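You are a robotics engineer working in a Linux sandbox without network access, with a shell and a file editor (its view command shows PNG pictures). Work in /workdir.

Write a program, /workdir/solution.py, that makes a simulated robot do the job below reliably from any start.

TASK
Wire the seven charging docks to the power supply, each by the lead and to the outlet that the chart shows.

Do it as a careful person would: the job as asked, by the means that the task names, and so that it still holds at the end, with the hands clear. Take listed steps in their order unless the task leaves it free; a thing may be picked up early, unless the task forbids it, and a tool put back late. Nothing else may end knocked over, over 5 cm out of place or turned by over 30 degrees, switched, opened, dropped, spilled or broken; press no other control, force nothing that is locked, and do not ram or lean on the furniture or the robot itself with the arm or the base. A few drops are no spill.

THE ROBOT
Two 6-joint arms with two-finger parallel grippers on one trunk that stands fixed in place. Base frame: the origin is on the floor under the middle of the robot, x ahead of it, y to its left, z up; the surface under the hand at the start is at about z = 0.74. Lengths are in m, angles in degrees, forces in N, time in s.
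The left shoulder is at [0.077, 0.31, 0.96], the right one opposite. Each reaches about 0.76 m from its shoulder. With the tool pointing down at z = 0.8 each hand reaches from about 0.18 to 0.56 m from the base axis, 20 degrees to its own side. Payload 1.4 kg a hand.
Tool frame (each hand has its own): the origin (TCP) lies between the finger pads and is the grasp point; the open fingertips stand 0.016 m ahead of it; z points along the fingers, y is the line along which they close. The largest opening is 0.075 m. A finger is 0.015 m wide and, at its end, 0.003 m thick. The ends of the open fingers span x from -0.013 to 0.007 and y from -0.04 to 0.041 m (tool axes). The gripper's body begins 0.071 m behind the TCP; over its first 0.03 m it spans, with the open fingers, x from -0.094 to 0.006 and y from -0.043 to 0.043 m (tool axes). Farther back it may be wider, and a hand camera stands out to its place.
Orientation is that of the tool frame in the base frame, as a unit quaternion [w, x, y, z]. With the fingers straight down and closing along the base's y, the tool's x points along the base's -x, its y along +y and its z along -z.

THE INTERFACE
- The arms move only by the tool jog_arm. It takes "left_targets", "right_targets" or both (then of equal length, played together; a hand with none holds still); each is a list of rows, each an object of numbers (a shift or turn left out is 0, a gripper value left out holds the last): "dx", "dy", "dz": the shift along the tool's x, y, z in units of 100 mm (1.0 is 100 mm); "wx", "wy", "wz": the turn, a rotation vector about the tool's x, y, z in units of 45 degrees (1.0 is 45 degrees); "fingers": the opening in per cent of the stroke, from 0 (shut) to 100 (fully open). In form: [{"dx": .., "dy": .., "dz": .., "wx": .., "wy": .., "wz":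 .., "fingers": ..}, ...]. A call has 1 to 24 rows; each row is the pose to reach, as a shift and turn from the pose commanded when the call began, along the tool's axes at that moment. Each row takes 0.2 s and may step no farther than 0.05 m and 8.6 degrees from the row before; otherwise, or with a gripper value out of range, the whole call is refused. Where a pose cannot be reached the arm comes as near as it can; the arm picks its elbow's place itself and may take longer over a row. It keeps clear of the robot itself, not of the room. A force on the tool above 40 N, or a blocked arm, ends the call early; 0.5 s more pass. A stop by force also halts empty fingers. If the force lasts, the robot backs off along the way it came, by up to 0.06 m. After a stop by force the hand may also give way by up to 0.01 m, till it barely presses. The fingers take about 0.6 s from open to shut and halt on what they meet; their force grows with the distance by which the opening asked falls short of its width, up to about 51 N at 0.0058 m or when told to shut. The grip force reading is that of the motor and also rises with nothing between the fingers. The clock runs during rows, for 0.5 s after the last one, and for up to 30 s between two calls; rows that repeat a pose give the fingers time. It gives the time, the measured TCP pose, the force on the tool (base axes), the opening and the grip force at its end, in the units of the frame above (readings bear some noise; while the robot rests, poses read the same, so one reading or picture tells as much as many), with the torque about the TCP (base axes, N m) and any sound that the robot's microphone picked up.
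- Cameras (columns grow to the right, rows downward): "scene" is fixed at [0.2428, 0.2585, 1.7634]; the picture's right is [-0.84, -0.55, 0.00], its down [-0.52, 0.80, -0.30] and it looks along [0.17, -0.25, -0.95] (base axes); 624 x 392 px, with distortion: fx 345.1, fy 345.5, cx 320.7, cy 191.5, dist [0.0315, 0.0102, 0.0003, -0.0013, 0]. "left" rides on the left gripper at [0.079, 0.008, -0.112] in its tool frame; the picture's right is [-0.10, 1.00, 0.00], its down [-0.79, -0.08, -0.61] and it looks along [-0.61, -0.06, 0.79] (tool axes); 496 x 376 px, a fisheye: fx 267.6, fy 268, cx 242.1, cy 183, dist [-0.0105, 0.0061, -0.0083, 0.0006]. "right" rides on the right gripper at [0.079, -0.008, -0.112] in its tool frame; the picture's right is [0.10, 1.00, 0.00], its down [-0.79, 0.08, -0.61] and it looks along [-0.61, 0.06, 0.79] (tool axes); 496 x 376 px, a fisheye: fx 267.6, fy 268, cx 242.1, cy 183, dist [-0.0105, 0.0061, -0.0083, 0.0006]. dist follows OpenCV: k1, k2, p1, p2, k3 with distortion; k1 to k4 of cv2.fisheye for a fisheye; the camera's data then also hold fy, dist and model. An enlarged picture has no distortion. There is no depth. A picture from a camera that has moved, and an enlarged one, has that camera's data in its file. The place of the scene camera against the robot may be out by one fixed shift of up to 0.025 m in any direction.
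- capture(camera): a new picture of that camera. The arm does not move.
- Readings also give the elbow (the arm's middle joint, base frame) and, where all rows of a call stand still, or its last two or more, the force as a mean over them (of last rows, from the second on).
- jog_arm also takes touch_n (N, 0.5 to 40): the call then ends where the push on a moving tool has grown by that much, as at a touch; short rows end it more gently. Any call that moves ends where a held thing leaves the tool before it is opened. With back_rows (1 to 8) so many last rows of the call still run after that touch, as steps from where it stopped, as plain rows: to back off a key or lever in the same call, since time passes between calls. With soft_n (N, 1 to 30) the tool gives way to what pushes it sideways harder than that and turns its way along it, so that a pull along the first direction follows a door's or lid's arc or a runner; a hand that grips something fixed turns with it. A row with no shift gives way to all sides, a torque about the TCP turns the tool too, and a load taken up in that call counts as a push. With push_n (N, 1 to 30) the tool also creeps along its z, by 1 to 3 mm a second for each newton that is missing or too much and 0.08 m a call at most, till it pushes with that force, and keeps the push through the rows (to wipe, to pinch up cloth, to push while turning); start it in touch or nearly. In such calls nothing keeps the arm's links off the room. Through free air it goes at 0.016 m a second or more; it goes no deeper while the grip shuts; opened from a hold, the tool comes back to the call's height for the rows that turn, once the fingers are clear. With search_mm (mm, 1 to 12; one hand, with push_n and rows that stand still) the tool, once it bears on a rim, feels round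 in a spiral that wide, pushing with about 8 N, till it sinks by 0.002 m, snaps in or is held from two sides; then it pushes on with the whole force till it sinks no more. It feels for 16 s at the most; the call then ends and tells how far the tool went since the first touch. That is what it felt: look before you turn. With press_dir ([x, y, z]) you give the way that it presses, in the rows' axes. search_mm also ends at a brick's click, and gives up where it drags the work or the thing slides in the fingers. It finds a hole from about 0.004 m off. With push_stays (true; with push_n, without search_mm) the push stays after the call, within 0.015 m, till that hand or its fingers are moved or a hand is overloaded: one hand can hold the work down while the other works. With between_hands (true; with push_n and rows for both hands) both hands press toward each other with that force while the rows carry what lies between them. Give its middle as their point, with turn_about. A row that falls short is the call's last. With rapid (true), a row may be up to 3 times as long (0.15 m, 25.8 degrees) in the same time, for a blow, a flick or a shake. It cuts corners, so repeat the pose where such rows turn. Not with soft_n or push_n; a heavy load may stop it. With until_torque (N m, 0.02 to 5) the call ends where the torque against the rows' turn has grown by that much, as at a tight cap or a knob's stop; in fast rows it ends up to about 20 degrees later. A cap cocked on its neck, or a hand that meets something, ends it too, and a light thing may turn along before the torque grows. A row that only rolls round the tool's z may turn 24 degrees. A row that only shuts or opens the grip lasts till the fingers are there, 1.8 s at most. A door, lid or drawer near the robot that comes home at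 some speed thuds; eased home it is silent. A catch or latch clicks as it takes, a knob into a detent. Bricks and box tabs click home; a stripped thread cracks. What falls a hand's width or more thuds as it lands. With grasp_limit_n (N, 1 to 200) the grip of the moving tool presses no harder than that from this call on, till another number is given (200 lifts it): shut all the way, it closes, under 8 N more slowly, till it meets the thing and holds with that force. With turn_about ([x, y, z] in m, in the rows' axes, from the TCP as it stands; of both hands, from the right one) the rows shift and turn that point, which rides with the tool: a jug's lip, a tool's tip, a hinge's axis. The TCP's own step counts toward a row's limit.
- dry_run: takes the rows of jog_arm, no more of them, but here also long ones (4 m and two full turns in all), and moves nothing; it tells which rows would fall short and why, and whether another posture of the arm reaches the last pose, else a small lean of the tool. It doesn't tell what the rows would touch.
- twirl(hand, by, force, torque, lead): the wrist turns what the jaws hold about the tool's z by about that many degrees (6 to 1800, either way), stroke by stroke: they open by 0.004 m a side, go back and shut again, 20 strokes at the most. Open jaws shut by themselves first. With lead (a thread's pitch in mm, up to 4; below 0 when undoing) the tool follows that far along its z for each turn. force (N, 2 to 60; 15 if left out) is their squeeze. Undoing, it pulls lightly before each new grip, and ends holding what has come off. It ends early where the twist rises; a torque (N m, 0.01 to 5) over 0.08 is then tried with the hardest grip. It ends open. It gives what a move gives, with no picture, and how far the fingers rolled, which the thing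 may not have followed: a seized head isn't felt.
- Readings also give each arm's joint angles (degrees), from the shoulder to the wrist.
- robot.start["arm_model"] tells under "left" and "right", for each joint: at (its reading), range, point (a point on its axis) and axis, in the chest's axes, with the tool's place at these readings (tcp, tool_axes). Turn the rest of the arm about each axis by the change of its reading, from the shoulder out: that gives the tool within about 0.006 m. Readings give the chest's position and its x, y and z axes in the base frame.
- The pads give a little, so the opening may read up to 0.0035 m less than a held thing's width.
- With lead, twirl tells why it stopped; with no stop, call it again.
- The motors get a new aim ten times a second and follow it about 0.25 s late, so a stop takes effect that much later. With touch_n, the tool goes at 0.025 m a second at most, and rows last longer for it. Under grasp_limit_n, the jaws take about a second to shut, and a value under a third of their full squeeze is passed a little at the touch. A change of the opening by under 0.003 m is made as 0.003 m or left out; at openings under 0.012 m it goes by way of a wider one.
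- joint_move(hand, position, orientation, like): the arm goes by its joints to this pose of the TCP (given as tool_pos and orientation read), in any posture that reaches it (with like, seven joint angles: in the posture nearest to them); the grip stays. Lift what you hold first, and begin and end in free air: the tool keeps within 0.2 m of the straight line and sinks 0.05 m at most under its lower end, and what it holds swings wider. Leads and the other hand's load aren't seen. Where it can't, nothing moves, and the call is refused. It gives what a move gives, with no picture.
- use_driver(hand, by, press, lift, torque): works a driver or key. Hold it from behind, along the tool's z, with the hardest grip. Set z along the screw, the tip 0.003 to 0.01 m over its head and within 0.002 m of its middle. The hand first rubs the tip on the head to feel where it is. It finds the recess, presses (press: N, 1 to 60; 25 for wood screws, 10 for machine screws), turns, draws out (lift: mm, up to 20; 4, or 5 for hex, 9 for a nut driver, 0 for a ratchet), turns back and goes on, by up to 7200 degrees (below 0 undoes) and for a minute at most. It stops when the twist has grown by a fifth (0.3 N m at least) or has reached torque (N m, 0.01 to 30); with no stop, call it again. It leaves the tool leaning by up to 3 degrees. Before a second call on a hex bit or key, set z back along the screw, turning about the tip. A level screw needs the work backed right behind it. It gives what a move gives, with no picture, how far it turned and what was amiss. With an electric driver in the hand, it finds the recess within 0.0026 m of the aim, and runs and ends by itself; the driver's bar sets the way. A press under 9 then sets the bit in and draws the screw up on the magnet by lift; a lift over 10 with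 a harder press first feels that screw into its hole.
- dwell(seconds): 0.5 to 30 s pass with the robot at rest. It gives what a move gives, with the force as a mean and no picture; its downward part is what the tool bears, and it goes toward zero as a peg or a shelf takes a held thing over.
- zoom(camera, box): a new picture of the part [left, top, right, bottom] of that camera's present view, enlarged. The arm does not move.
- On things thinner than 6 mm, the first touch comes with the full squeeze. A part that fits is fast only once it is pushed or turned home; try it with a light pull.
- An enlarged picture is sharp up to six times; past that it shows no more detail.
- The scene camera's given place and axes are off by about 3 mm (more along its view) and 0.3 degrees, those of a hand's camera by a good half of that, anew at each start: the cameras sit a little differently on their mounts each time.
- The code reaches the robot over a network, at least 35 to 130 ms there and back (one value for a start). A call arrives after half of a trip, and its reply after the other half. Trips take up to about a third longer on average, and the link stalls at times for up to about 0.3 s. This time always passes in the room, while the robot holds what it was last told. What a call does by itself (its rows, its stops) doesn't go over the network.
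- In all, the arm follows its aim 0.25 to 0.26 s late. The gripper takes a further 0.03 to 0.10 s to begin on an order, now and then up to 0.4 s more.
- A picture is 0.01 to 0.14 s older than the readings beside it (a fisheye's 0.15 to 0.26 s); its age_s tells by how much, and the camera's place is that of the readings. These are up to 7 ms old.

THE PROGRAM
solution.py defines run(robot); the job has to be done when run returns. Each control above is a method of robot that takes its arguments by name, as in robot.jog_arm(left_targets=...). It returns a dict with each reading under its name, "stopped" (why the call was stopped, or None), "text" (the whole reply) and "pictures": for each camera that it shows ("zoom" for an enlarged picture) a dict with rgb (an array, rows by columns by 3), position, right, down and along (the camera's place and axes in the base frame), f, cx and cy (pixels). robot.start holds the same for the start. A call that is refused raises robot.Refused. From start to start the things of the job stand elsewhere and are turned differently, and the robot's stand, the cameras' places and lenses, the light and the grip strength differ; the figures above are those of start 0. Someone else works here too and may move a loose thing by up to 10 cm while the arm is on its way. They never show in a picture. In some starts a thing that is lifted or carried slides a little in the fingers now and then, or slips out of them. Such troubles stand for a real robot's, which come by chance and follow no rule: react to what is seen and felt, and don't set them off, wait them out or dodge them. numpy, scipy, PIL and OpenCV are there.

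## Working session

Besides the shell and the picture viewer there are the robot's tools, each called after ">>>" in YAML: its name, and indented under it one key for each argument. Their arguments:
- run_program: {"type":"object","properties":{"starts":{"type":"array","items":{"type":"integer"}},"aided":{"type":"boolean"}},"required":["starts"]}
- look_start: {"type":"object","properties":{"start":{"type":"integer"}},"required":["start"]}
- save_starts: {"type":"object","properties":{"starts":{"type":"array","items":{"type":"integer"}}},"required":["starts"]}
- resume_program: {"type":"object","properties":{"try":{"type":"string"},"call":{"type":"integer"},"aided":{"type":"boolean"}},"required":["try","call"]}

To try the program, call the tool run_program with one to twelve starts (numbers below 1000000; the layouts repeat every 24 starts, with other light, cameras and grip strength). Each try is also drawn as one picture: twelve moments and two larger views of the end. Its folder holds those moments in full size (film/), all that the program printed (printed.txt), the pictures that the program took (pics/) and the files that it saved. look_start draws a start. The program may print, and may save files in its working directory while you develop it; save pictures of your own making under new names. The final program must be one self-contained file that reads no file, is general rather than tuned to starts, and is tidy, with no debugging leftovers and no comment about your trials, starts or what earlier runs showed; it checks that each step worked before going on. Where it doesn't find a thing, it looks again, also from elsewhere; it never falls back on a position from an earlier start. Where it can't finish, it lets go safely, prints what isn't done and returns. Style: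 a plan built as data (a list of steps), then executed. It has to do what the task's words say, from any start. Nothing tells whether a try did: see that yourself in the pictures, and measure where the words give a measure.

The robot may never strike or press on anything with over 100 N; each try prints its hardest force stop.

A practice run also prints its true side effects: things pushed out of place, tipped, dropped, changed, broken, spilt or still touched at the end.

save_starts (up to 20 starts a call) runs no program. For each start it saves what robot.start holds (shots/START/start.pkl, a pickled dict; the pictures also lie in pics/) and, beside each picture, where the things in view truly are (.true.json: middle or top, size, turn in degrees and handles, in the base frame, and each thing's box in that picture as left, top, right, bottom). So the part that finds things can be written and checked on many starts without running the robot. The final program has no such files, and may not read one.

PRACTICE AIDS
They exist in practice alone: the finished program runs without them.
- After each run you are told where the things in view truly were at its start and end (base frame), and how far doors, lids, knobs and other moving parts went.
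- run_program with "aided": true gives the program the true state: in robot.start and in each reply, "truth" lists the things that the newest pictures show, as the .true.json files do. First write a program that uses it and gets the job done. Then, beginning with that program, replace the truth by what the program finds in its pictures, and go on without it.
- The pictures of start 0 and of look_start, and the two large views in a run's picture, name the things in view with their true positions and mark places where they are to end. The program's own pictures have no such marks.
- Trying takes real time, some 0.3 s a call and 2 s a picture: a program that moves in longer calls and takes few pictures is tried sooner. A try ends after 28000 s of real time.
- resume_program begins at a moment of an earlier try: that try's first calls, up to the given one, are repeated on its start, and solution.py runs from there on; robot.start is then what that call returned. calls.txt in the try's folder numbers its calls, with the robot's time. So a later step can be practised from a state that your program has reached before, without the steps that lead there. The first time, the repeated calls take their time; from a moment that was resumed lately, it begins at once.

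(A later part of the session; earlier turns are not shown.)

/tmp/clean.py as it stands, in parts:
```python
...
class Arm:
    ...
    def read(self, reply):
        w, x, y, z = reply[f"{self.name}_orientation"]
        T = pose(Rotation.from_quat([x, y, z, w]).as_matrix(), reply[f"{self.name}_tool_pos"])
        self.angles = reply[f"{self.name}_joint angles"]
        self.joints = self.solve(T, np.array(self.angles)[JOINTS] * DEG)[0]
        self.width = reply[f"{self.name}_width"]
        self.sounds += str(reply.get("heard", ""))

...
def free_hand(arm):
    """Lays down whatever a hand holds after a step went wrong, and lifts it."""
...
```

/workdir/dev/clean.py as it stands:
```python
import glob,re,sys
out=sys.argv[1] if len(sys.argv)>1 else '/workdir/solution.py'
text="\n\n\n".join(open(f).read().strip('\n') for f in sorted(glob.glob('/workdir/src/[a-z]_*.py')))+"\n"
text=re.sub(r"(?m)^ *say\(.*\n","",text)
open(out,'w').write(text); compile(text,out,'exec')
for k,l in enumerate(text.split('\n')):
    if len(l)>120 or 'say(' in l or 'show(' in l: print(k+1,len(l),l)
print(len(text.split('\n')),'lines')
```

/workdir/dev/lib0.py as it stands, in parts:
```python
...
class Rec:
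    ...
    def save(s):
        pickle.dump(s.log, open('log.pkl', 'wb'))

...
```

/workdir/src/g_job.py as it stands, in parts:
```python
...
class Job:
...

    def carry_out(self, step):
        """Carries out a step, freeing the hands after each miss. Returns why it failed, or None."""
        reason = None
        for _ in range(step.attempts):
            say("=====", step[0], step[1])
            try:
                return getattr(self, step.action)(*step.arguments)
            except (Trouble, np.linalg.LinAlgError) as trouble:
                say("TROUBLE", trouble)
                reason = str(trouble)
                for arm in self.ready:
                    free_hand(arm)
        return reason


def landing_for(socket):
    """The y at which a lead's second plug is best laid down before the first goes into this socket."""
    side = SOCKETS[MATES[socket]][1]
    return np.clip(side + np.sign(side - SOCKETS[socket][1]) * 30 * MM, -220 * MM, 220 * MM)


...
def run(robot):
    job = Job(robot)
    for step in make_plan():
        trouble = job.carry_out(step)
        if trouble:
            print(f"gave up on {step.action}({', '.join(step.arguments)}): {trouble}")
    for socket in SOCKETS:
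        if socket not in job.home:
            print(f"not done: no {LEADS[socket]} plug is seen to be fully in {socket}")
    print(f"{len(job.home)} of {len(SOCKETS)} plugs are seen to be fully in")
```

```bash
cd /workdir; python3 - <<'E'
p='src/g_job.py'
s=open(p).read()
old=s[s.index("    def carry_out(self, step):"):s.index("def landing_for(socket):")]
new='''    def carry_out(self, step):
        """Carries out a step. After each miss it says why, frees the hands and tries again."""
        name = f"{step.action}({', '.join(map(str, step.arguments))})"
        for _ in range(step.attempts):
            say("=====", step[0], step[1])
            try:
                return getattr(self, step.action)(*step.arguments)
            except (Trouble, np.linalg.LinAlgError) as trouble:
                say("TROUBLE", trouble)
                print(f"{name}: {trouble}")
                for arm in self.ready:
                    free_hand(arm)
        print(f"gave up on {name}")


'''
s=s.replace(old,new)
old='''        trouble = job.carry_out(step)
        if trouble:
            print(f"gave up on {step.action}({', '.join(step.arguments)}): {trouble}")
'''
assert old in s
s=s.replace(old,"        job.carry_out(step)\n")
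open(p,'w').write(s)
E
grep -n "carry_out" src/*.py; python3 dev/clean.py; diff dev/solution_clean_29.py solution.py; cp solution.py dev/solution_clean_30.py
```

```text
src/g_job.py:417:                self.carry_out(Step("wire", (colour, *ENDS[colour]), 3))
src/g_job.py:420:                self.carry_out(Step("reseat", (socket, shorts[socket]), 2))
src/g_job.py:427:    def carry_out(self, step):
src/g_job.py:484:        job.carry_out(step)
1722 lines
1663,1664c1663,1664
<         """Carries out a step, freeing the hands after each miss. Returns why it failed, or None."""
<         reason = None
---
>         """Carries out a step. After each miss it says why, frees the hands and tries again."""
>         name = f"{step.action}({', '.join(map(str, step.arguments))})"
1669c1669
<                 reason = str(trouble)
---
>                 print(f"{name}: {trouble}")
1672c1672
<         return reason
---
>         print(f"gave up on {name}")
1717,1719c1717
<         trouble = job.carry_out(step)
<         if trouble:
<             print(f"gave up on {step.action}({', '.join(step.arguments)}): {trouble}")
---
>         job.carry_out(step)
```

>>> run_program:
  starts: [192,193,194,195,196,197,198,199,200,201,202,203]

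```text
start 192: the program ran to its end; ended at 1048 s after 680 calls; force stops 0; side effects: none; picture: runs/030_start192/film.png
truly, at the start (base frame, m): red lead middle [0.388, 0.211, 0.743]; red plug middle [0.491, 0.24, 0.747], turned 111.0 degrees; red plug middle [0.508, 0.196, 0.747], turned 111.0 degrees; blue lead middle [0.257, 0.156, 0.743]; blue plug middle [0.37, 0.186, 0.747], turned 94.0 degrees; blue plug middle [0.373, 0.141, 0.747], turned 94.0 degrees; yellow lead middle [0.337, 0.069, 0.743]; yellow plug middle [0.451, 0.094, 0.747], turned 91.0 degrees; yellow plug middle [0.452, 0.048, 0.747], turned 91.0 degrees; green lead middle [0.311, -0.025, 0.743]; green plug middle [0.423, 0.01, 0.747], turned 96.0 degrees; green plug middle [0.427, -0.036, 0.747], turned 96.0 degrees; white lead middle [0.291, -0.103, 0.743]; white plug middle [0.407, -0.091, 0.747], turned 84.0 degrees; white plug middle [0.403, -0.137, 0.747], turned 84.0 degrees; orange lead middle [0.329, -0.184, 0.743]
truly, at the end (base frame, m): red lead middle [0.441, 0.187, 0.767]; red plug middle [0.556, 0.16, 0.819], turned 91.0 degrees; red plug middle [0.481, 0.101, 0.764], turned 89.0 degrees; blue lead middle [0.437, -0.044, 0.776]; blue plug middle [0.556, -0.019, 0.819], turned 89.0 degrees; blue plug middle [0.48, 0.021, 0.765], turned 88.0 degrees; yellow lead middle [0.425, -0.086, 0.769]; yellow plug middle [0.556, -0.11, 0.819], turned 90.0 degrees; yellow plug middle [0.481, -0.14, 0.764], turned 90.0 degrees; green lead middle [0.435, 0.175, 0.777]; green plug middle [0.481, 0.061, 0.764], turned 89.0 degrees; green plug middle [0.556, 0.25, 0.819], turned 91.0 degrees; white lead middle [0.435, 0.065, 0.77]; white plug middle [0.481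, -0.02, 0.764], turned 90.0 degrees; white plug middle [0.556, 0.07, 0.819], turned 89.0 degrees; orange lead middle [0.424, -0.216, 0.767]
14 of 14 plugs are seen to be fully in

start 193: the program ran to its end; ended at 1490 s after 995 calls; force stops 0; side effects: none; picture: runs/030_start193/film.png
truly, at the start (base frame, m): red lead middle [0.261, 0.035, 0.743]; red plug middle [0.346, 0.116, 0.747], turned 122.0 degrees; red plug middle [0.37, 0.077, 0.747], turned 122.0 degrees; blue lead middle [0.355, -0.02, 0.743]; blue plug middle [0.455, 0.042, 0.747], turned 111.0 degrees; blue plug middle [0.471, -0.002, 0.747], turned 110.0 degrees; yellow lead middle [0.289, -0.07, 0.744]; yellow plug middle [0.404, -0.045, 0.748], turned 93.0 degrees; yellow plug middle [0.405, -0.091, 0.747], turned 91.0 degrees; green lead middle [0.347, -0.131, 0.743]; green plug middle [0.464, -0.129, 0.747], turned 80.0 degrees; green plug middle [0.456, -0.174, 0.747], turned 80.0 degrees; white lead middle [0.276, -0.239, 0.743]; white plug middle [0.391, -0.215, 0.747], turned 90.0 degrees; white plug middle [0.391, -0.261, 0.747], turned 90.0 degrees; orange lead middle [0.403, -0.358, 0.743]
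truly, at the end (base frame, m): red lead middle [0.425, 0.021, 0.767]; red plug middle [0.556, 0.01, 0.819], turned 90.0 degrees; red plug middle [0.48, -0.049, 0.764], turned 87.0 degrees; blue lead middle [0.443, -0.194, 0.793]; blue plug middle [0.556, -0.17, 0.819], turned 90.0 degrees; blue plug middle [0.481, -0.13, 0.764], turned 90.0 degrees; yellow lead middle [0.425, -0.236, 0.769]; yellow plug middle [0.556, -0.26, 0.819], turned 90.0 degrees; yellow plug middle [0.481, -0.29, 0.764], turned 90.0 degrees; green lead middle [0.441, 0.026, 0.776]; green plug middle [0.48, -0.09, 0.763], turned 89.0 degrees; green plug middle [0.556, 0.1, 0.819], turned 91.0 degrees; white lead middle [0.436, -0.084, 0.773]; white plug middle [0.481, -0.17, 0.764], turned 89.0 degrees; white plug middle [0.555, -0.08, 0.818], turned 90.0 degrees; orange lead middle [0.424, -0.365, 0.767]
reseat(outlet 2, 0.0009327450169611673): the fingers missed the green plug
14 of 14 plugs are seen to be fully in

start 194: the program ran to its end; ended at 1175 s after 776 calls; force stops 0; side effects: none; picture: runs/030_start194/film.png
truly, at the start (base frame, m): red lead middle [0.368, 0.133, 0.743]; red plug middle [0.466, 0.198, 0.747], turned 112.0 degrees; red plug middle [0.483, 0.156, 0.747], turned 112.0 degrees; blue lead middle [0.25, 0.065, 0.743]; blue plug middle [0.365, 0.062, 0.747], turned 80.0 degrees; blue plug middle [0.362, 0.044, 0.747], turned 90.0 degrees; yellow lead middle [0.332, -0.008, 0.743]; yellow plug middle [0.449, -0.008, 0.747], turned 79.0 degrees; yellow plug middle [0.439, -0.053, 0.747], turned 78.0 degrees; green lead middle [0.279, -0.112, 0.743]; green plug middle [0.395, -0.097, 0.747], turned 86.0 degrees; green plug middle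 [0.392, -0.143, 0.747], turned 86.0 degrees; white lead middle [0.255, -0.208, 0.743]; white plug middle [0.371, -0.186, 0.747], turned 90.0 degrees; white plug middle [0.37, -0.232, 0.747], turned 90.0 degrees; orange lead middle [0.426, -0.331, 0.744]
truly, at the end (base frame, m): red lead middle [0.423, 0.07, 0.769]; red plug middle [0.556, 0.06, 0.819], turned 90.0 degrees; red plug middle [0.481, 0.0, 0.764], turned 89.0 degrees; blue lead middle [0.428, -0.138, 0.795]; blue plug middle [0.556, -0.12, 0.819], turned 90.0 degrees; blue plug middle [0.481, -0.08, 0.764], turned 90.0 degrees; yellow lead middle [0.423, -0.188, 0.769]; yellow plug middle [0.556, -0.21, 0.819], turned 90.0 degrees; yellow plug middle [0.481, -0.24, 0.764], turned 90.0 degrees; green lead middle [0.436, 0.074, 0.778]; green plug middle [0.481, -0.04, 0.764], turned 90.0 degrees; green plug middle [0.556, 0.15, 0.819], turned 90.0 degrees; white lead middle [0.434, -0.036, 0.773]; white plug middle [0.481, -0.12, 0.764], turned 90.0 degrees; white plug middle [0.556, -0.031, 0.819], turned 92.0 degrees; orange lead middle [0.459, -0.304, 0.771]
14 of 14 plugs are seen to be fully in

start 195: the program ran to its end; ended at 1127 s after 744 calls; force stops 0; side effects: none; picture: runs/030_start195/film.png
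truly, at the start (base frame, m): red lead middle [0.408, 0.228, 0.743]; red plug middle [0.499, 0.228, 0.747], turned 113.0 degrees; red plug middle [0.517, 0.186, 0.747], turned 113.0 degrees; blue lead middle [0.317, 0.176, 0.743]; blue plug middle [0.431, 0.203, 0.747], turned 92.0 degrees; blue plug middle [0.433, 0.157, 0.747], turned 92.0 degrees; yellow lead middle [0.274, 0.053, 0.743]; yellow plug middle [0.381, 0.102, 0.747], turned 103.0 degrees; yellow plug middle [0.391, 0.057, 0.747], turned 103.0 degrees; green lead middle [0.354, 0.009, 0.743]; green plug middle [0.456, 0.072, 0.747], turned 101.0 degrees; green plug middle [0.465, 0.027, 0.747], turned 101.0 degrees; white lead middle [0.297, -0.143, 0.743]; white plug middle [0.393, -0.076, 0.747], turned 114.0 degrees; white plug middle [0.412, -0.118, 0.747], turned 114.0 degrees; orange lead middle [0.41, -0.311, 0.743]
truly, at the end (base frame, m): red lead middle [0.462, 0.199, 0.767]; red plug middle [0.556, 0.16, 0.819], turned 90.0 degrees; red plug middle [0.481, 0.1, 0.764], turned 90.0 degrees; blue lead middle [0.435, -0.044, 0.777]; blue plug middle [0.556, -0.02, 0.818], turned 90.0 degrees; blue plug middle [0.481, 0.02, 0.764], turned 90.0 degrees; yellow lead middle [0.438, -0.08, 0.772]; yellow plug middle [0.481, -0.14, 0.764], turned 90.0 degrees; yellow plug middle [0.556, -0.11, 0.819], turned 90.0 degrees; green lead middle [0.438, 0.169, 0.778]; green plug middle [0.481, 0.06, 0.764], turned 90.0 degrees; green plug middle [0.556, 0.25, 0.819], turned 90.0 degrees; white lead middle [0.434, 0.065, 0.772]; white plug middle [0.481, -0.02, 0.764], turned 90.0 degrees; white plug middle [0.556, 0.07, 0.819], turned 90.0 degrees; orange lead middle [0.424, -0.215, 0.767]
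14 of 14 plugs are seen to be fully in

start 196: the program ran to its end; ended at 1076 s after 745 calls; force stops 0; side effects: none; picture: runs/030_start196/film.png
truly, at the start (base frame, m): red lead middle [0.423, 0.164, 0.743]; red plug middle [0.506, 0.245, 0.747], turned 122.0 degrees; red plug middle [0.533, 0.207, 0.747], turned 124.0 degrees; blue lead middle [0.338, 0.167, 0.744]; blue plug middle [0.454, 0.179, 0.748], turned 82.0 degrees; blue plug middle [0.451, 0.13, 0.748], turned 80.0 degrees; yellow lead middle [0.298, 0.086, 0.743]; yellow plug middle [0.415, 0.092, 0.747], turned 81.0 degrees; yellow plug middle [0.408, 0.046, 0.747], turned 81.0 degrees; green lead middle [0.291, -0.002, 0.743]; green plug middle [0.408, 0.003, 0.747], turned 81.0 degrees; green plug middle [0.401, -0.042, 0.747], turned 81.0 degrees; white lead middle [0.309, -0.098, 0.743]; white plug middle [0.426, -0.099, 0.747], turned 78.0 degrees; white plug middle [0.417, -0.144, 0.747], turned 78.0 degrees; orange lead middle [0.338, -0.194, 0.743]
truly, at the end (base frame, m): red lead middle [0.441, 0.175, 0.77]; red plug middle [0.481, 0.1, 0.764], turned 90.0 degrees; red plug middle [0.556, 0.16, 0.819], turned 90.0 degrees; blue lead middle [0.432, -0.044, 0.78]; blue plug middle [0.555, -0.021, 0.82], turned 103.0 degrees; blue plug middle [0.481, 0.02, 0.764], turned 90.0 degrees; yellow lead middle [0.425, -0.086, 0.768]; yellow plug middle [0.556, -0.11, 0.819], turned 90.0 degrees; yellow plug middle [0.481, -0.14, 0.764], turned 90.0 degrees; green lead middle [0.437, 0.175, 0.774]; green plug middle [0.481, 0.06, 0.764], turned 90.0 degrees; green plug middle [0.556, 0.25, 0.819], turned 90.0 degrees; white lead middle [0.433, 0.064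, 0.774]; white plug middle [0.481, -0.02, 0.764], turned 90.0 degrees; white plug middle [0.556, 0.07, 0.819], turned 90.0 degrees; orange lead middle [0.424, -0.215, 0.767]
wire(red, outlet 1, radio dock): the fingers missed the red plug
14 of 14 plugs are seen to be fully in

start 197: the program ran to its end; ended at 1354 s after 900 calls; force stops 0; side effects: none; picture: runs/030_start197/film.png
truly, at the start (base frame, m): red lead middle [0.308, 0.224, 0.744]; red plug middle [0.408, 0.287, 0.747], turned 111.0 degrees; red plug middle [0.422, 0.243, 0.748], turned 112.0 degrees; blue lead middle [0.421, 0.208, 0.743]; blue plug middle [0.527, 0.258, 0.747], turned 103.0 degrees; blue plug middle [0.539, 0.213, 0.747], turned 103.0 degrees; yellow lead middle [0.264, 0.066, 0.743]; yellow plug middle [0.375, 0.104, 0.747], turned 97.0 degrees; yellow plug middle [0.381, 0.058, 0.747], turned 97.0 degrees; green lead middle [0.282, -0.002, 0.743]; green plug middle [0.397, 0.021, 0.747], turned 90.0 degrees; green plug middle [0.397, -0.025, 0.747], turned 90.0 degrees; white lead middle [0.284, -0.144, 0.744]; white plug middle [0.378, -0.083, 0.747], turned 108.0 degrees; white plug middle [0.403, -0.121, 0.747], turned 107.0 degrees; orange lead middle [0.276, -0.195, 0.744]
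truly, at the end (base frame, m): red lead middle [0.433, 0.18, 0.769]; red plug middle [0.556, 0.16, 0.819], turned 90.0 degrees; red plug middle [0.481, 0.1, 0.764], turned 90.0 degrees; blue lead middle [0.42, -0.033, 0.773]; blue plug middle [0.481, 0.02, 0.764], turned 90.0 degrees; blue plug middle [0.556, -0.02, 0.819], turned 90.0 degrees; yellow lead middle [0.441, -0.079, 0.777]; yellow plug middle [0.48, -0.141, 0.764], turned 92.0 degrees; yellow plug middle [0.556, -0.11, 0.819], turned 90.0 degrees; green lead middle [0.43, 0.172, 0.775]; green plug middle [0.481, 0.06, 0.764], turned 90.0 degrees; green plug middle [0.556, 0.25, 0.819], turned 90.0 degrees; white lead middle [0.481, -0.043, 0.792]; white plug middle [0.481, -0.02, 0.764], turned 91.0 degrees; white plug middle [0.556, 0.07, 0.819], turned 91.0 degrees; orange lead middle [0.487, -0.175, 0.793]
wire(yellow, outlet 7, mister dock): the yellow plug does not go into outlet 7
wire(yellow, outlet 7, mister dock): the fingers do not have the yellow cable alone
wire(blue, outlet 3, scrubber dock): the fingers missed the blue plug
14 of 14 plugs are seen to be fully in

start 198: the program ran to its end; ended at 1234 s after 829 calls; force stops 0; side effects: none; picture: runs/030_start198/film.png
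truly, at the start (base frame, m): red lead middle [0.417, 0.108, 0.743]; red plug middle [0.498, 0.194, 0.747], turned 124.0 degrees; red plug middle [0.523, 0.156, 0.747], turned 124.0 degrees; blue lead middle [0.287, 0.153, 0.743]; blue plug middle [0.393, 0.103, 0.747], turned 53.0 degrees; blue plug middle [0.366, 0.068, 0.747], turned 55.0 degrees; yellow lead middle [0.286, 0.03, 0.743]; yellow plug middle [0.402, 0.011, 0.747], turned 69.0 degrees; yellow plug middle [0.385, -0.032, 0.747], turned 69.0 degrees; green lead middle [0.351, -0.06, 0.743]; green plug middle [0.466, -0.082, 0.747], turned 68.0 degrees; green plug middle [0.449, -0.125, 0.747], turned 68.0 degrees; white lead middle [0.31, -0.226, 0.743]; white plug middle [0.424, -0.199, 0.747], turned 92.0 degrees; white plug middle [0.426, -0.244, 0.747], turned 92.0 degrees; orange lead middle [0.335, -0.321, 0.745]
truly, at the end (base frame, m): red lead middle [0.423, 0.068, 0.767]; red plug middle [0.556, 0.06, 0.819], turned 90.0 degrees; red plug middle [0.48, 0.0, 0.764], turned 89.0 degrees; blue lead middle [0.436, -0.146, 0.776]; blue plug middle [0.556, -0.12, 0.819], turned 90.0 degrees; blue plug middle [0.48, -0.08, 0.765], turned 91.0 degrees; yellow lead middle [0.424, -0.187, 0.768]; yellow plug middle [0.556, -0.21, 0.818], turned 90.0 degrees; yellow plug middle [0.481, -0.24, 0.764], turned 90.0 degrees; green lead middle [0.437, 0.073, 0.778]; green plug middle [0.48, -0.04, 0.764], turned 90.0 degrees; green plug middle [0.556, 0.15, 0.819], turned 90.0 degrees; white lead middle [0.433, -0.035, 0.774]; white plug middle [0.481, -0.12, 0.764], turned 89.0 degrees; white plug middle [0.556, -0.03, 0.818], turned 90.0 degrees; orange lead middle [0.424, -0.317, 0.766]
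14 of 14 plugs are seen to be fully in

start 199: the program ran to its end; ended at 3853 s after 2353 calls; force stops 2, the hardest at 40 N; side effects: none; picture: runs/030_start199/film.png
truly, at the start (base frame, m): red lead middle [0.391, 0.255, 0.743]; red plug middle [0.501, 0.293, 0.747], turned 97.0 degrees; red plug middle [0.507, 0.247, 0.747], turned 97.0 degrees; blue lead middle [0.268, 0.097, 0.744]; blue plug middle [0.356, 0.178, 0.747], turned 124.0 degrees; blue plug middle [0.379, 0.132, 0.748], turned 117.0 degrees; yellow lead middle [0.328, 0.147, 0.744]; yellow plug middle [0.447, 0.134, 0.747], turned 72.0 degrees; yellow plug middle [0.426, 0.089, 0.747], turned 73.0 degrees; green lead middle [0.344, 0.063, 0.743]; green plug middle [0.458, 0.032, 0.747], turned 64.0 degrees; green plug middle [0.437, -0.008, 0.747], turned 64.0 degrees; white lead middle [0.282, -0.08, 0.743]; white plug middle [0.398, -0.098, 0.747], turned 70.0 degrees; white plug middle [0.383, -0.141, 0.747], turned 70.0 degrees; orange lead middle [0.265, -0.222, 0.743]
truly, at the end (base frame, m): red lead middle [0.423, 0.173, 0.772]; red plug middle [0.555, 0.16, 0.819], turned 89.0 degrees; red plug middle [0.481, 0.1, 0.764], turned 89.0 degrees; blue lead middle [0.462, -0.065, 0.779]; blue plug middle [0.555, -0.02, 0.818], turned -88.0 degrees; blue plug middle [0.48, 0.02, 0.764], turned -87.0 degrees; yellow lead middle [0.399, -0.074, 0.759]; yellow plug middle [0.373, -0.148, 0.75], turned -121.0 degrees; yellow plug middle [0.482, -0.174, 0.748], turned 154.0 degrees; green lead middle [0.435, 0.175, 0.778]; green plug middle [0.481, 0.061, 0.764], turned 89.0 degrees; green plug middle [0.556, 0.25, 0.819], turned 90.0 degrees; white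 lead middle [0.434, 0.065, 0.774]; white plug middle [0.481, -0.02, 0.764], turned 89.0 degrees; white plug middle [0.556, 0.07, 0.819], turned 90.0 degrees; orange lead middle [0.426, -0.218, 0.766]
e, outlet 3, scrubber dock): the blue cable is no longer where it was
wire(blue, outlet 3, scrubber dock): the blue cable is no longer where it was
wire(blue, outlet 3, scrubber dock): the right arm was stopped on its way
wire(blue, outlet 3, scrubber dock): the right arm was stopped on its way
wire(blue, outlet 3, scrubber dock): the fingers do not have the blue cable alone
wire(blue, outlet 3, scrubber dock): the right arm was stopped on its way
gave up on wire(blue, outlet 3, scrubber dock)
wire(blue, outlet 3, scrubber dock): the blue cable is no longer where it was
wire(blue, outlet 3, scrubber dock): the fingers do not have the blue cable alone
wire(yellow, outlet 7, mister dock): the yellow lead is snagged
wire(yellow, outlet 7, mister dock): the fingers do not have the yellow cable alone
wire(blue, outlet 3, scrubber dock): the blue cable is no longer where it was
wire(blue, outlet 3, scrubber dock): the fingers do not have the blue cable alone
wire(blue, outlet 3, scrubber dock): the blue cable is no longer where it was
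gave up on wire(blue, outlet 3, scrubber dock)
wire(blue, outlet 3, scrubber dock): the blue cable is no longer where it was
wire(blue, outlet 3, scrubber dock): the blue plug is no longer where it was
wire(blue, outlet 3, scrubber dock): the blue plug sits badly in the fingers
gave up on wire(blue, outlet 3, scrubber dock)
wire(yellow, outlet 7, mister dock): the yellow lead is snagged
wire(yellow, outlet 7, mister dock): the yellow lead is snagged
wire(yellow, outlet 7, mister dock): the fingers missed the yellow plug
wire(yellow, outlet 7, mister dock): the yellow lead is snagged
gave up on wire(yellow, outlet 7, mister dock)
wire(yellow, outlet 7, mister dock): the fingers missed the yellow plug
wire(yellow, outlet 7, mister dock): no hand can get at the yellow plug
wire(yellow, outlet 7, mister dock): no hand can get at the yellow plug
gave up on wire(yellow, outlet 7, mister dock)
wire(yellow, outlet 7, mister dock): no hand can get at the yellow plug
wire(yellow, outlet 7, mister dock): no hand can get at the yellow plug
wire(yellow, outlet 7, mister dock): no hand can get at the yellow plug
gave up on wire(yellow, outlet 7, mister dock)
reseat(outlet 6, 0.0009021416438004387): the fingers missed the orange plug
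not done: no yellow plug is seen to be fully in outlet 7
not done: no blue plug is seen to be fully in scrubber dock
not done: no yellow plug is seen to be fully in mister dock
11 of 14 plugs are seen to be fully in

start 200: the program ran to its end; ended at 1427 s after 919 calls; force stops 0; side effects: none; picture: runs/030_start200/film.png
truly, at the start (base frame, m): red lead middle [0.378, 0.177, 0.744]; red plug middle [0.498, 0.184, 0.747], turned 85.0 degrees; red plug middle [0.484, 0.142, 0.747], turned 88.0 degrees; blue lead middle [0.336, 0.13, 0.744]; blue plug middle [0.441, 0.08, 0.747], turned 56.0 degrees; blue plug middle [0.418, 0.047, 0.747], turned 55.0 degrees; yellow lead middle [0.323, -0.061, 0.743]; yellow plug middle [0.431, -0.015, 0.747], turned 102.0 degrees; yellow plug middle [0.44, -0.06, 0.747], turned 102.0 degrees; green lead middle [0.335, -0.15, 0.743]; green plug middle [0.444, -0.108, 0.747], turned 100.0 degrees; green plug middle [0.452, -0.153, 0.747], turned 100.0 degrees; white lead middle [0.328, -0.252, 0.743]; white plug middle [0.432, -0.198, 0.747], turned 106.0 degrees; white plug middle [0.445, -0.242, 0.747], turned 106.0 degrees; orange lead middle [0.366, -0.326, 0.743]
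truly, at the end (base frame, m): red lead middle [0.427, 0.077, 0.771]; red plug middle [0.556, 0.06, 0.819], turned 90.0 degrees; red plug middle [0.48, 0.001, 0.764], turned 88.0 degrees; blue lead middle [0.419, -0.097, 0.772]; blue plug middle [0.556, -0.12, 0.819], turned 90.0 degrees; blue plug middle [0.48, -0.079, 0.764], turned 88.0 degrees; yellow lead middle [0.424, -0.186, 0.77]; yellow plug middle [0.556, -0.21, 0.819], turned 90.0 degrees; yellow plug middle [0.481, -0.24, 0.764], turned 90.0 degrees; green lead middle [0.438, 0.074, 0.776]; green plug middle [0.48, -0.04, 0.764], turned 90.0 degrees; green plug middle [0.556, 0.15, 0.819], turned 90.0 degrees; white lead middle [0.434, -0.035, 0.772]; white plug middle [0.481, -0.12, 0.764], turned 89.0 degrees; white plug middle [0.556, -0.03, 0.819], turned 91.0 degrees; orange lead middle [0.424, -0.315, 0.767]
14 of 14 plugs are seen to be fully in

start 201: the program ran to its end; ended at 1200 s after 766 calls; force stops 0; side effects: none; picture: runs/030_start201/film.png
truly, at the start (base frame, m): red lead middle [0.281, 0.147, 0.743]; red plug middle [0.398, 0.125, 0.747], turned 63.0 degrees; red plug middle [0.377, 0.083, 0.747], turned 63.0 degrees; blue lead middle [0.348, -0.006, 0.743]; blue plug middle [0.456, 0.039, 0.747], turned 101.0 degrees; blue plug middle [0.465, -0.006, 0.747], turned 101.0 degrees; yellow lead middle [0.255, -0.104, 0.743]; yellow plug middle [0.366, -0.068, 0.747], turned 97.0 degrees; yellow plug middle [0.372, -0.113, 0.747], turned 97.0 degrees; green lead middle [0.357, -0.154, 0.743]; green plug middle [0.459, -0.092, 0.747], turned 106.0 degrees; green plug middle [0.472, -0.136, 0.747], turned 106.0 degrees; white lead middle [0.325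, -0.288, 0.743]; white plug middle [0.428, -0.233, 0.747], turned 107.0 degrees; white plug middle [0.442, -0.276, 0.747], turned 107.0 degrees; orange lead middle [0.403, -0.374, 0.743]
truly, at the end (base frame, m): red lead middle [0.421, 0.015, 0.768]; red plug middle [0.556, 0.01, 0.819], turned 90.0 degrees; red plug middle [0.481, -0.05, 0.764], turned 89.0 degrees; blue lead middle [0.434, -0.196, 0.777]; blue plug middle [0.556, -0.17, 0.819], turned -88.0 degrees; blue plug middle [0.481, -0.13, 0.764], turned 90.0 degrees; yellow lead middle [0.426, -0.235, 0.767]; yellow plug middle [0.556, -0.26, 0.819], turned 90.0 degrees; yellow plug middle [0.481, -0.29, 0.764], turned 90.0 degrees; green lead middle [0.436, 0.023, 0.778]; green plug middle [0.481, -0.09, 0.764], turned 89.0 degrees; green plug middle [0.556, 0.1, 0.819], turned 90.0 degrees; white lead middle [0.432, -0.086, 0.774]; white plug middle [0.481, -0.17, 0.764], turned 89.0 degrees; white plug middle [0.556, -0.08, 0.819], turned 90.0 degrees; orange lead middle [0.424, -0.365, 0.767]
14 of 14 plugs are seen to be fully in

start 202: the program ran to its end; ended at 1323 s after 844 calls; force stops 0; side effects: none; picture: runs/030_start202/film.png
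truly, at the start (base frame, m): red lead middle [0.258, 0.16, 0.743]; red plug middle [0.367, 0.203, 0.747], turned 100.0 degrees; red plug middle [0.375, 0.158, 0.747], turned 100.0 degrees; blue lead middle [0.333, 0.03, 0.743]; blue plug middle [0.441, 0.076, 0.747], turned 102.0 degrees; blue plug middle [0.45, 0.031, 0.747], turned 102.0 degrees; yellow lead middle [0.259, -0.001, 0.744]; yellow plug middle [0.376, -0.008, 0.748], turned 77.0 degrees; yellow plug middle [0.365, -0.051, 0.747], turned 77.0 degrees; green lead middle [0.341, -0.098, 0.743]; green plug middle [0.448, -0.046, 0.747], turned 98.0 degrees; green plug middle [0.454, -0.091, 0.747], turned 98.0 degrees; white lead middle [0.258, -0.204, 0.745]; white plug middle [0.372, -0.174, 0.747], turned 98.0 degrees; white plug middle [0.373, -0.212, 0.748], turned 92.0 degrees; orange lead middle [0.268, -0.222, 0.744]
truly, at the end (base frame, m): red lead middle [0.423, 0.069, 0.769]; red plug middle [0.556, 0.06, 0.819], turned 90.0 degrees; red plug middle [0.48, 0.0, 0.764], turned 89.0 degrees; blue lead middle [0.431, -0.143, 0.78]; blue plug middle [0.556, -0.12, 0.819], turned 86.0 degrees; blue plug middle [0.48, -0.079, 0.765], turned 88.0 degrees; yellow lead middle [0.446, -0.177, 0.775]; yellow plug middle [0.481, -0.24, 0.764], turned 90.0 degrees; yellow plug middle [0.556, -0.21, 0.819], turned 90.0 degrees; green lead middle [0.438, 0.072, 0.779]; green plug middle [0.481, -0.04, 0.764], turned 90.0 degrees; green plug middle [0.556, 0.15, 0.819], turned 90.0 degrees; white lead middle [0.462, -0.13, 0.775]; white plug middle [0.481, -0.12, 0.764], turned 90.0 degrees; white plug middle [0.556, -0.03, 0.818], turned 91.0 degrees; orange lead middle [0.425, -0.307, 0.766]
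wire(blue, outlet 3, scrubber dock): the blue plug did not snap into outlet 3
14 of 14 plugs are seen to be fully in

start 203: the program ran to its end; ended at 1338 s after 923 calls; force stops 0; side effects: none; picture: runs/030_start203/film.png
truly, at the start (base frame, m): red lead middle [0.405, 0.141, 0.743]; red plug middle [0.509, 0.2, 0.747], turned 108.0 degrees; red plug middle [0.519, 0.154, 0.747], turned 110.0 degrees; blue lead middle [0.302, 0.125, 0.744]; blue plug middle [0.415, 0.154, 0.748], turned 89.0 degrees; blue plug middle [0.419, 0.107, 0.748], turned 93.0 degrees; yellow lead middle [0.289, 0.001, 0.744]; yellow plug middle [0.402, 0.033, 0.747], turned 94.0 degrees; yellow plug middle [0.406, -0.013, 0.747], turned 95.0 degrees; green lead middle [0.355, 0.024, 0.743]; green plug middle [0.47, 0.049, 0.747], turned 91.0 degrees; green plug middle [0.471, 0.003, 0.747], turned 91.0 degrees; white lead middle [0.285, -0.166, 0.743]; white plug middle [0.396, -0.126, 0.747], turned 99.0 degrees; white plug middle [0.403, -0.171, 0.747], turned 99.0 degrees; orange lead middle [0.284, -0.321, 0.743]
truly, at the end (base frame, m): red lead middle [0.425, 0.119, 0.768]; red plug middle [0.556, 0.11, 0.819], turned 90.0 degrees; red plug middle [0.481, 0.05, 0.764], turned 90.0 degrees; blue lead middle [0.421, -0.084, 0.771]; blue plug middle [0.481, -0.03, 0.764], turned 90.0 degrees; blue plug middle [0.556, -0.07, 0.819], turned 90.0 degrees; yellow lead middle [0.425, -0.136, 0.769]; yellow plug middle [0.556, -0.16, 0.819], turned 90.0 degrees; yellow plug middle [0.481, -0.19, 0.764], turned 90.0 degrees; green lead middle [0.421, 0.125, 0.77]; green plug middle [0.556, 0.2, 0.818], turned 89.0 degrees; green plug middle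 [0.481, 0.01, 0.764], turned 90.0 degrees; white lead middle [0.433, 0.014, 0.774]; white plug middle [0.481, -0.07, 0.764], turned 90.0 degrees; white plug middle [0.556, 0.02, 0.819], turned 90.0 degrees; orange lead middle [0.424, -0.265, 0.767]
move_back(yellow): the fingers do not have the yellow cable alone
14 of 14 plugs are seen to be fully in
```

```bash
cd /workdir; head -12 runs/030_start199/printed.txt; wc -l runs/030_start199/printed.txt; ls runs/030_start199/pics/*.png | wc -l; ls runs/030_start199/pics | sort -n | head -8;  ls runs/030_start199/pics | sort -n | tail -4; cat runs/030_start199/pics/$(ls runs/030_start199/pics | sort -n | grep json | tail -1); ls runs/030_start199/film
```

```text
wire(yellow, outlet 7, mister dock): the yellow plug sits badly in the fingers
wire(yellow, outlet 7, mister dock): the yellow plug is no longer where it was
wire(yellow, outlet 7, mister dock): the yellow plug is no longer where it was
wire(blue, outlet 3, scrubber dock): the fingers do not have the blue cable alone
wire(blue, outlet 3, scrubber dock): the right arm was stopped on its way
wire(blue, outlet 3, scrubber dock): the blue cable is no longer where it was
wire(blue, outlet 3, scrubber dock): the blue cable is no longer where it was
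wire(blue, outlet 3, scrubber dock): the right arm was stopped on its way
wire(blue, outlet 3, scrubber dock): the right arm was stopped on its way
wire(blue, outlet 3, scrubber dock): the fingers do not have the blue cable alone
wire(blue, outlet 3, scrubber dock): the right arm was stopped on its way
gave up on wire(blue, outlet 3, scrubber dock)
42 runs/030_start199/printed.txt
391
000_left.json
000_left.png
000_right.json
000_right.png
000_scene.json
000_scene.png
006_zoom.json
006_zoom.png
2435_zoom.json
2435_zoom.png
2437_zoom.json
2437_zoom.png
{"position": [0.3807, -0.2374, 1.0509], "right": [-0.1134, 0.9932, 0.0252], "down": [0.5709, 0.0443, 0.8199], "along": [0.8132, 0.1073, -0.572], "f": 287.5, "cx": 236.0, "cy": 414.1, "age_s": 0.233}00_0s.png
01_72s.png
02_191s.png
03_361s.png
04_683s.png
05_933s.png
06_1412s.png
07_1933s.png
08_2377s.png
09_2778s.png
10_3414s.png
11_3853s.png
```

View /workdir/runs/030_start199/film.png

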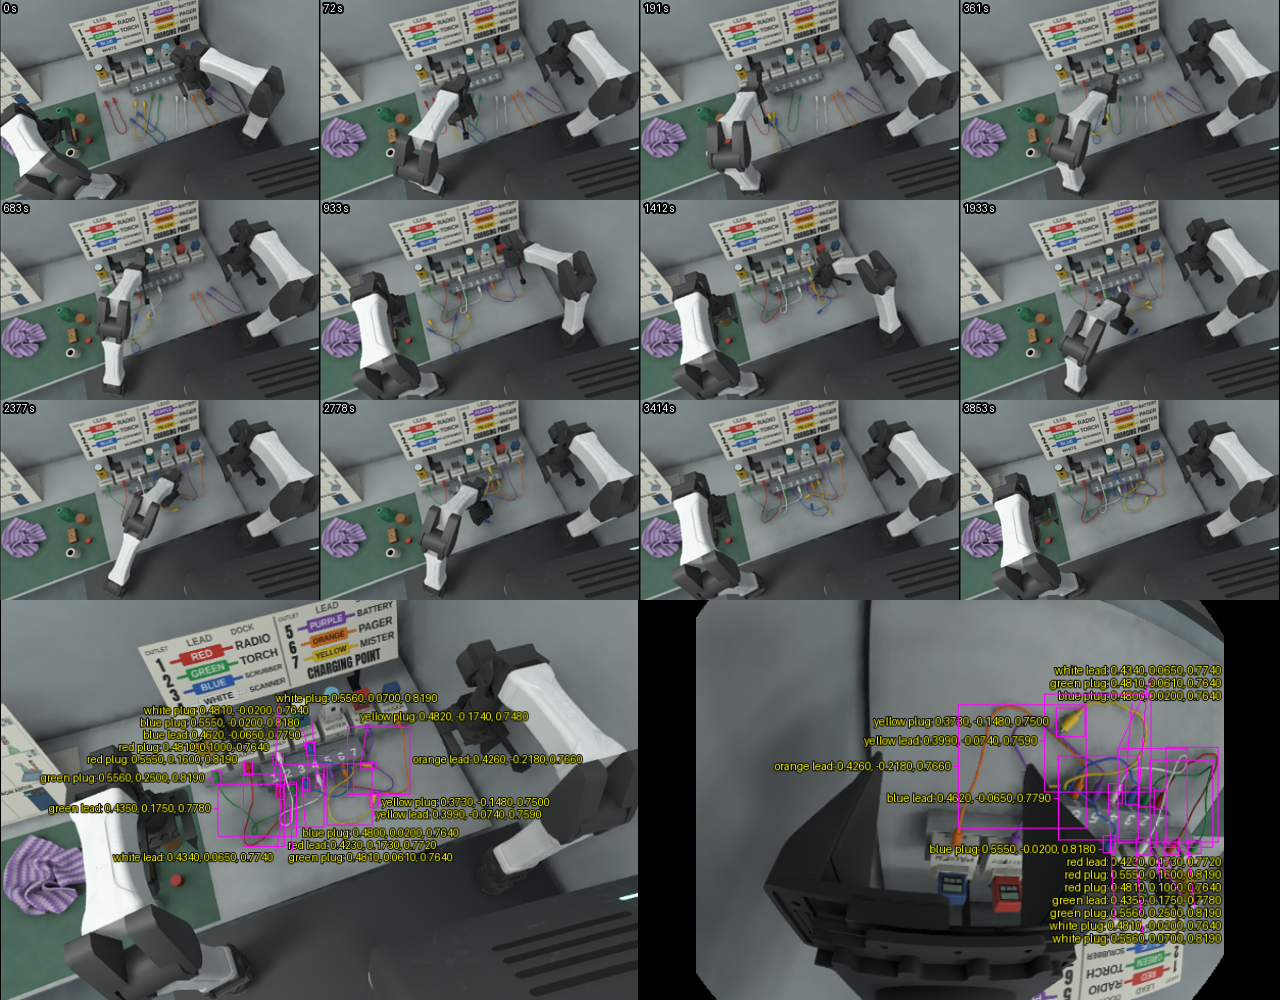

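```bash
cd /workdir; cat > dev/sheet.py <<'E'
import sys,glob,os,json
from PIL import Image, ImageDraw
d='runs/'+sys.argv[1]; a,b=int(sys.argv[2]),int(sys.argv[3]); W=int(sys.argv[4]) if len(sys.argv)>4 else 300
minz=float(sys.argv[5]) if len(sys.argv)>5 else 0
fs=sorted(glob.glob(d+'/pics/*_zoom.png'),key=lambda f:int(os.path.basename(f).split('_')[0]))
times=[l.split()[1] for l in open(d+'/calls.txt') if l.split()[3]=='zoom']
calls=[l.split()[0] for l in open(d+'/calls.txt') if l.split()[3]=='zoom']
ims=[]
for k,f in enumerate(fs):
    if not a<=k<=b: continue
    j=json.load(open(f[:-3]+'json'))
    if j['position'][2]<minz: continue
    im=Image.open(f).convert('RGB').rotate(180); s=W/max(im.size); im=im.resize((int(im.width*s),int(im.height*s)))
    ImageDraw.Draw(im).text((3,3),f"#{k} c{calls[k] if k<len(calls) else ''} {times[k] if k<len(times) else ''}s y{j['position'][1]:.2f} z{j['position'][2]:.2f}",fill=(255,255,255)); ims.append(im)
cols=max(1,1800//W); h=max(i.height for i in ims)
M=Image.new('RGB',(W*cols,h*((len(ims)+cols-1)//cols)))
for k,i in enumerate(ims): M.paste(i,(W*(k%cols),h*(k//cols)))
M.save('v/a.png'); print(M.size,len(fs),len(times))
E
grep zoom runs/030_start199/calls.txt | awk '{print NR-1, $1, $2}' | awk '$3>880 && $3<1000' | head -3; python3 dev/sheet.py 030_start199 132 173 300
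```

```text
118 606 889.1
119 608 892.7
120 611 897.4
(1800, 2100) 388 388
```

View /workdir/v/a.png

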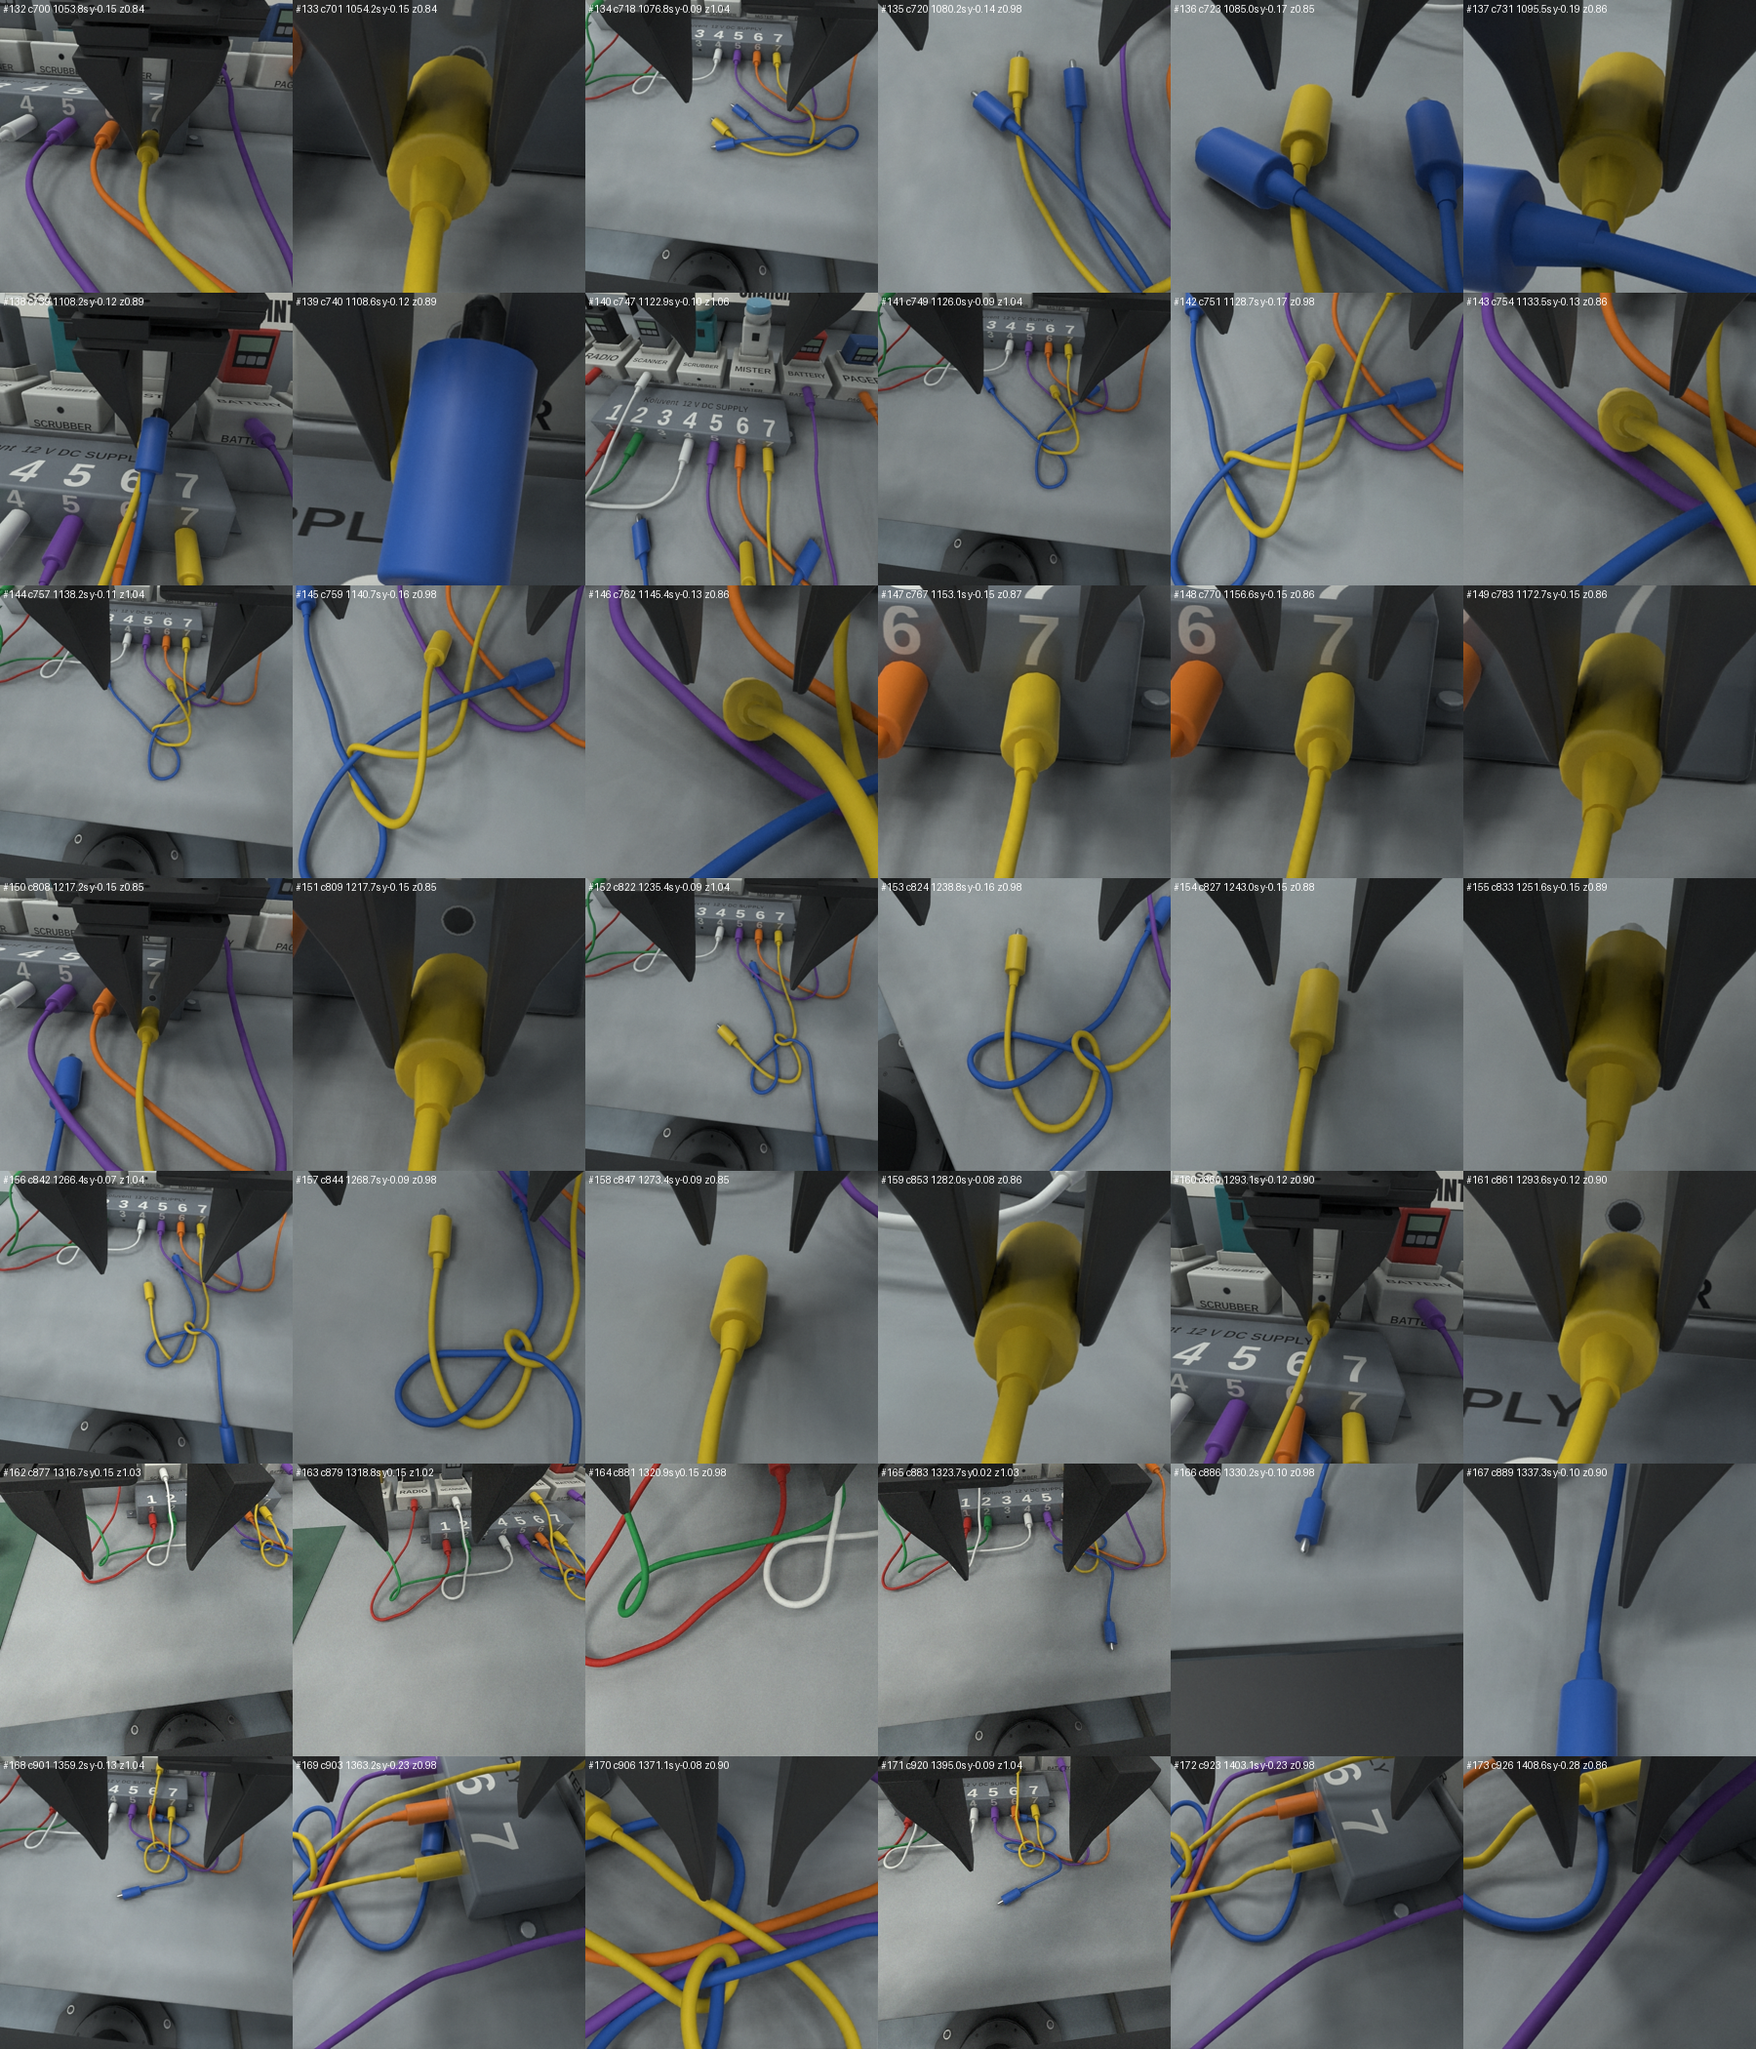

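```bash
cd /workdir; python3 dev/sheet.py 030_start199 120 131 300; cp v/a.png v/b.png; python3 dev/sheet.py 030_start199 174 300 300 1.0
```

```text
(1800, 600) 388 388
(1800, 1800) 388 388
```

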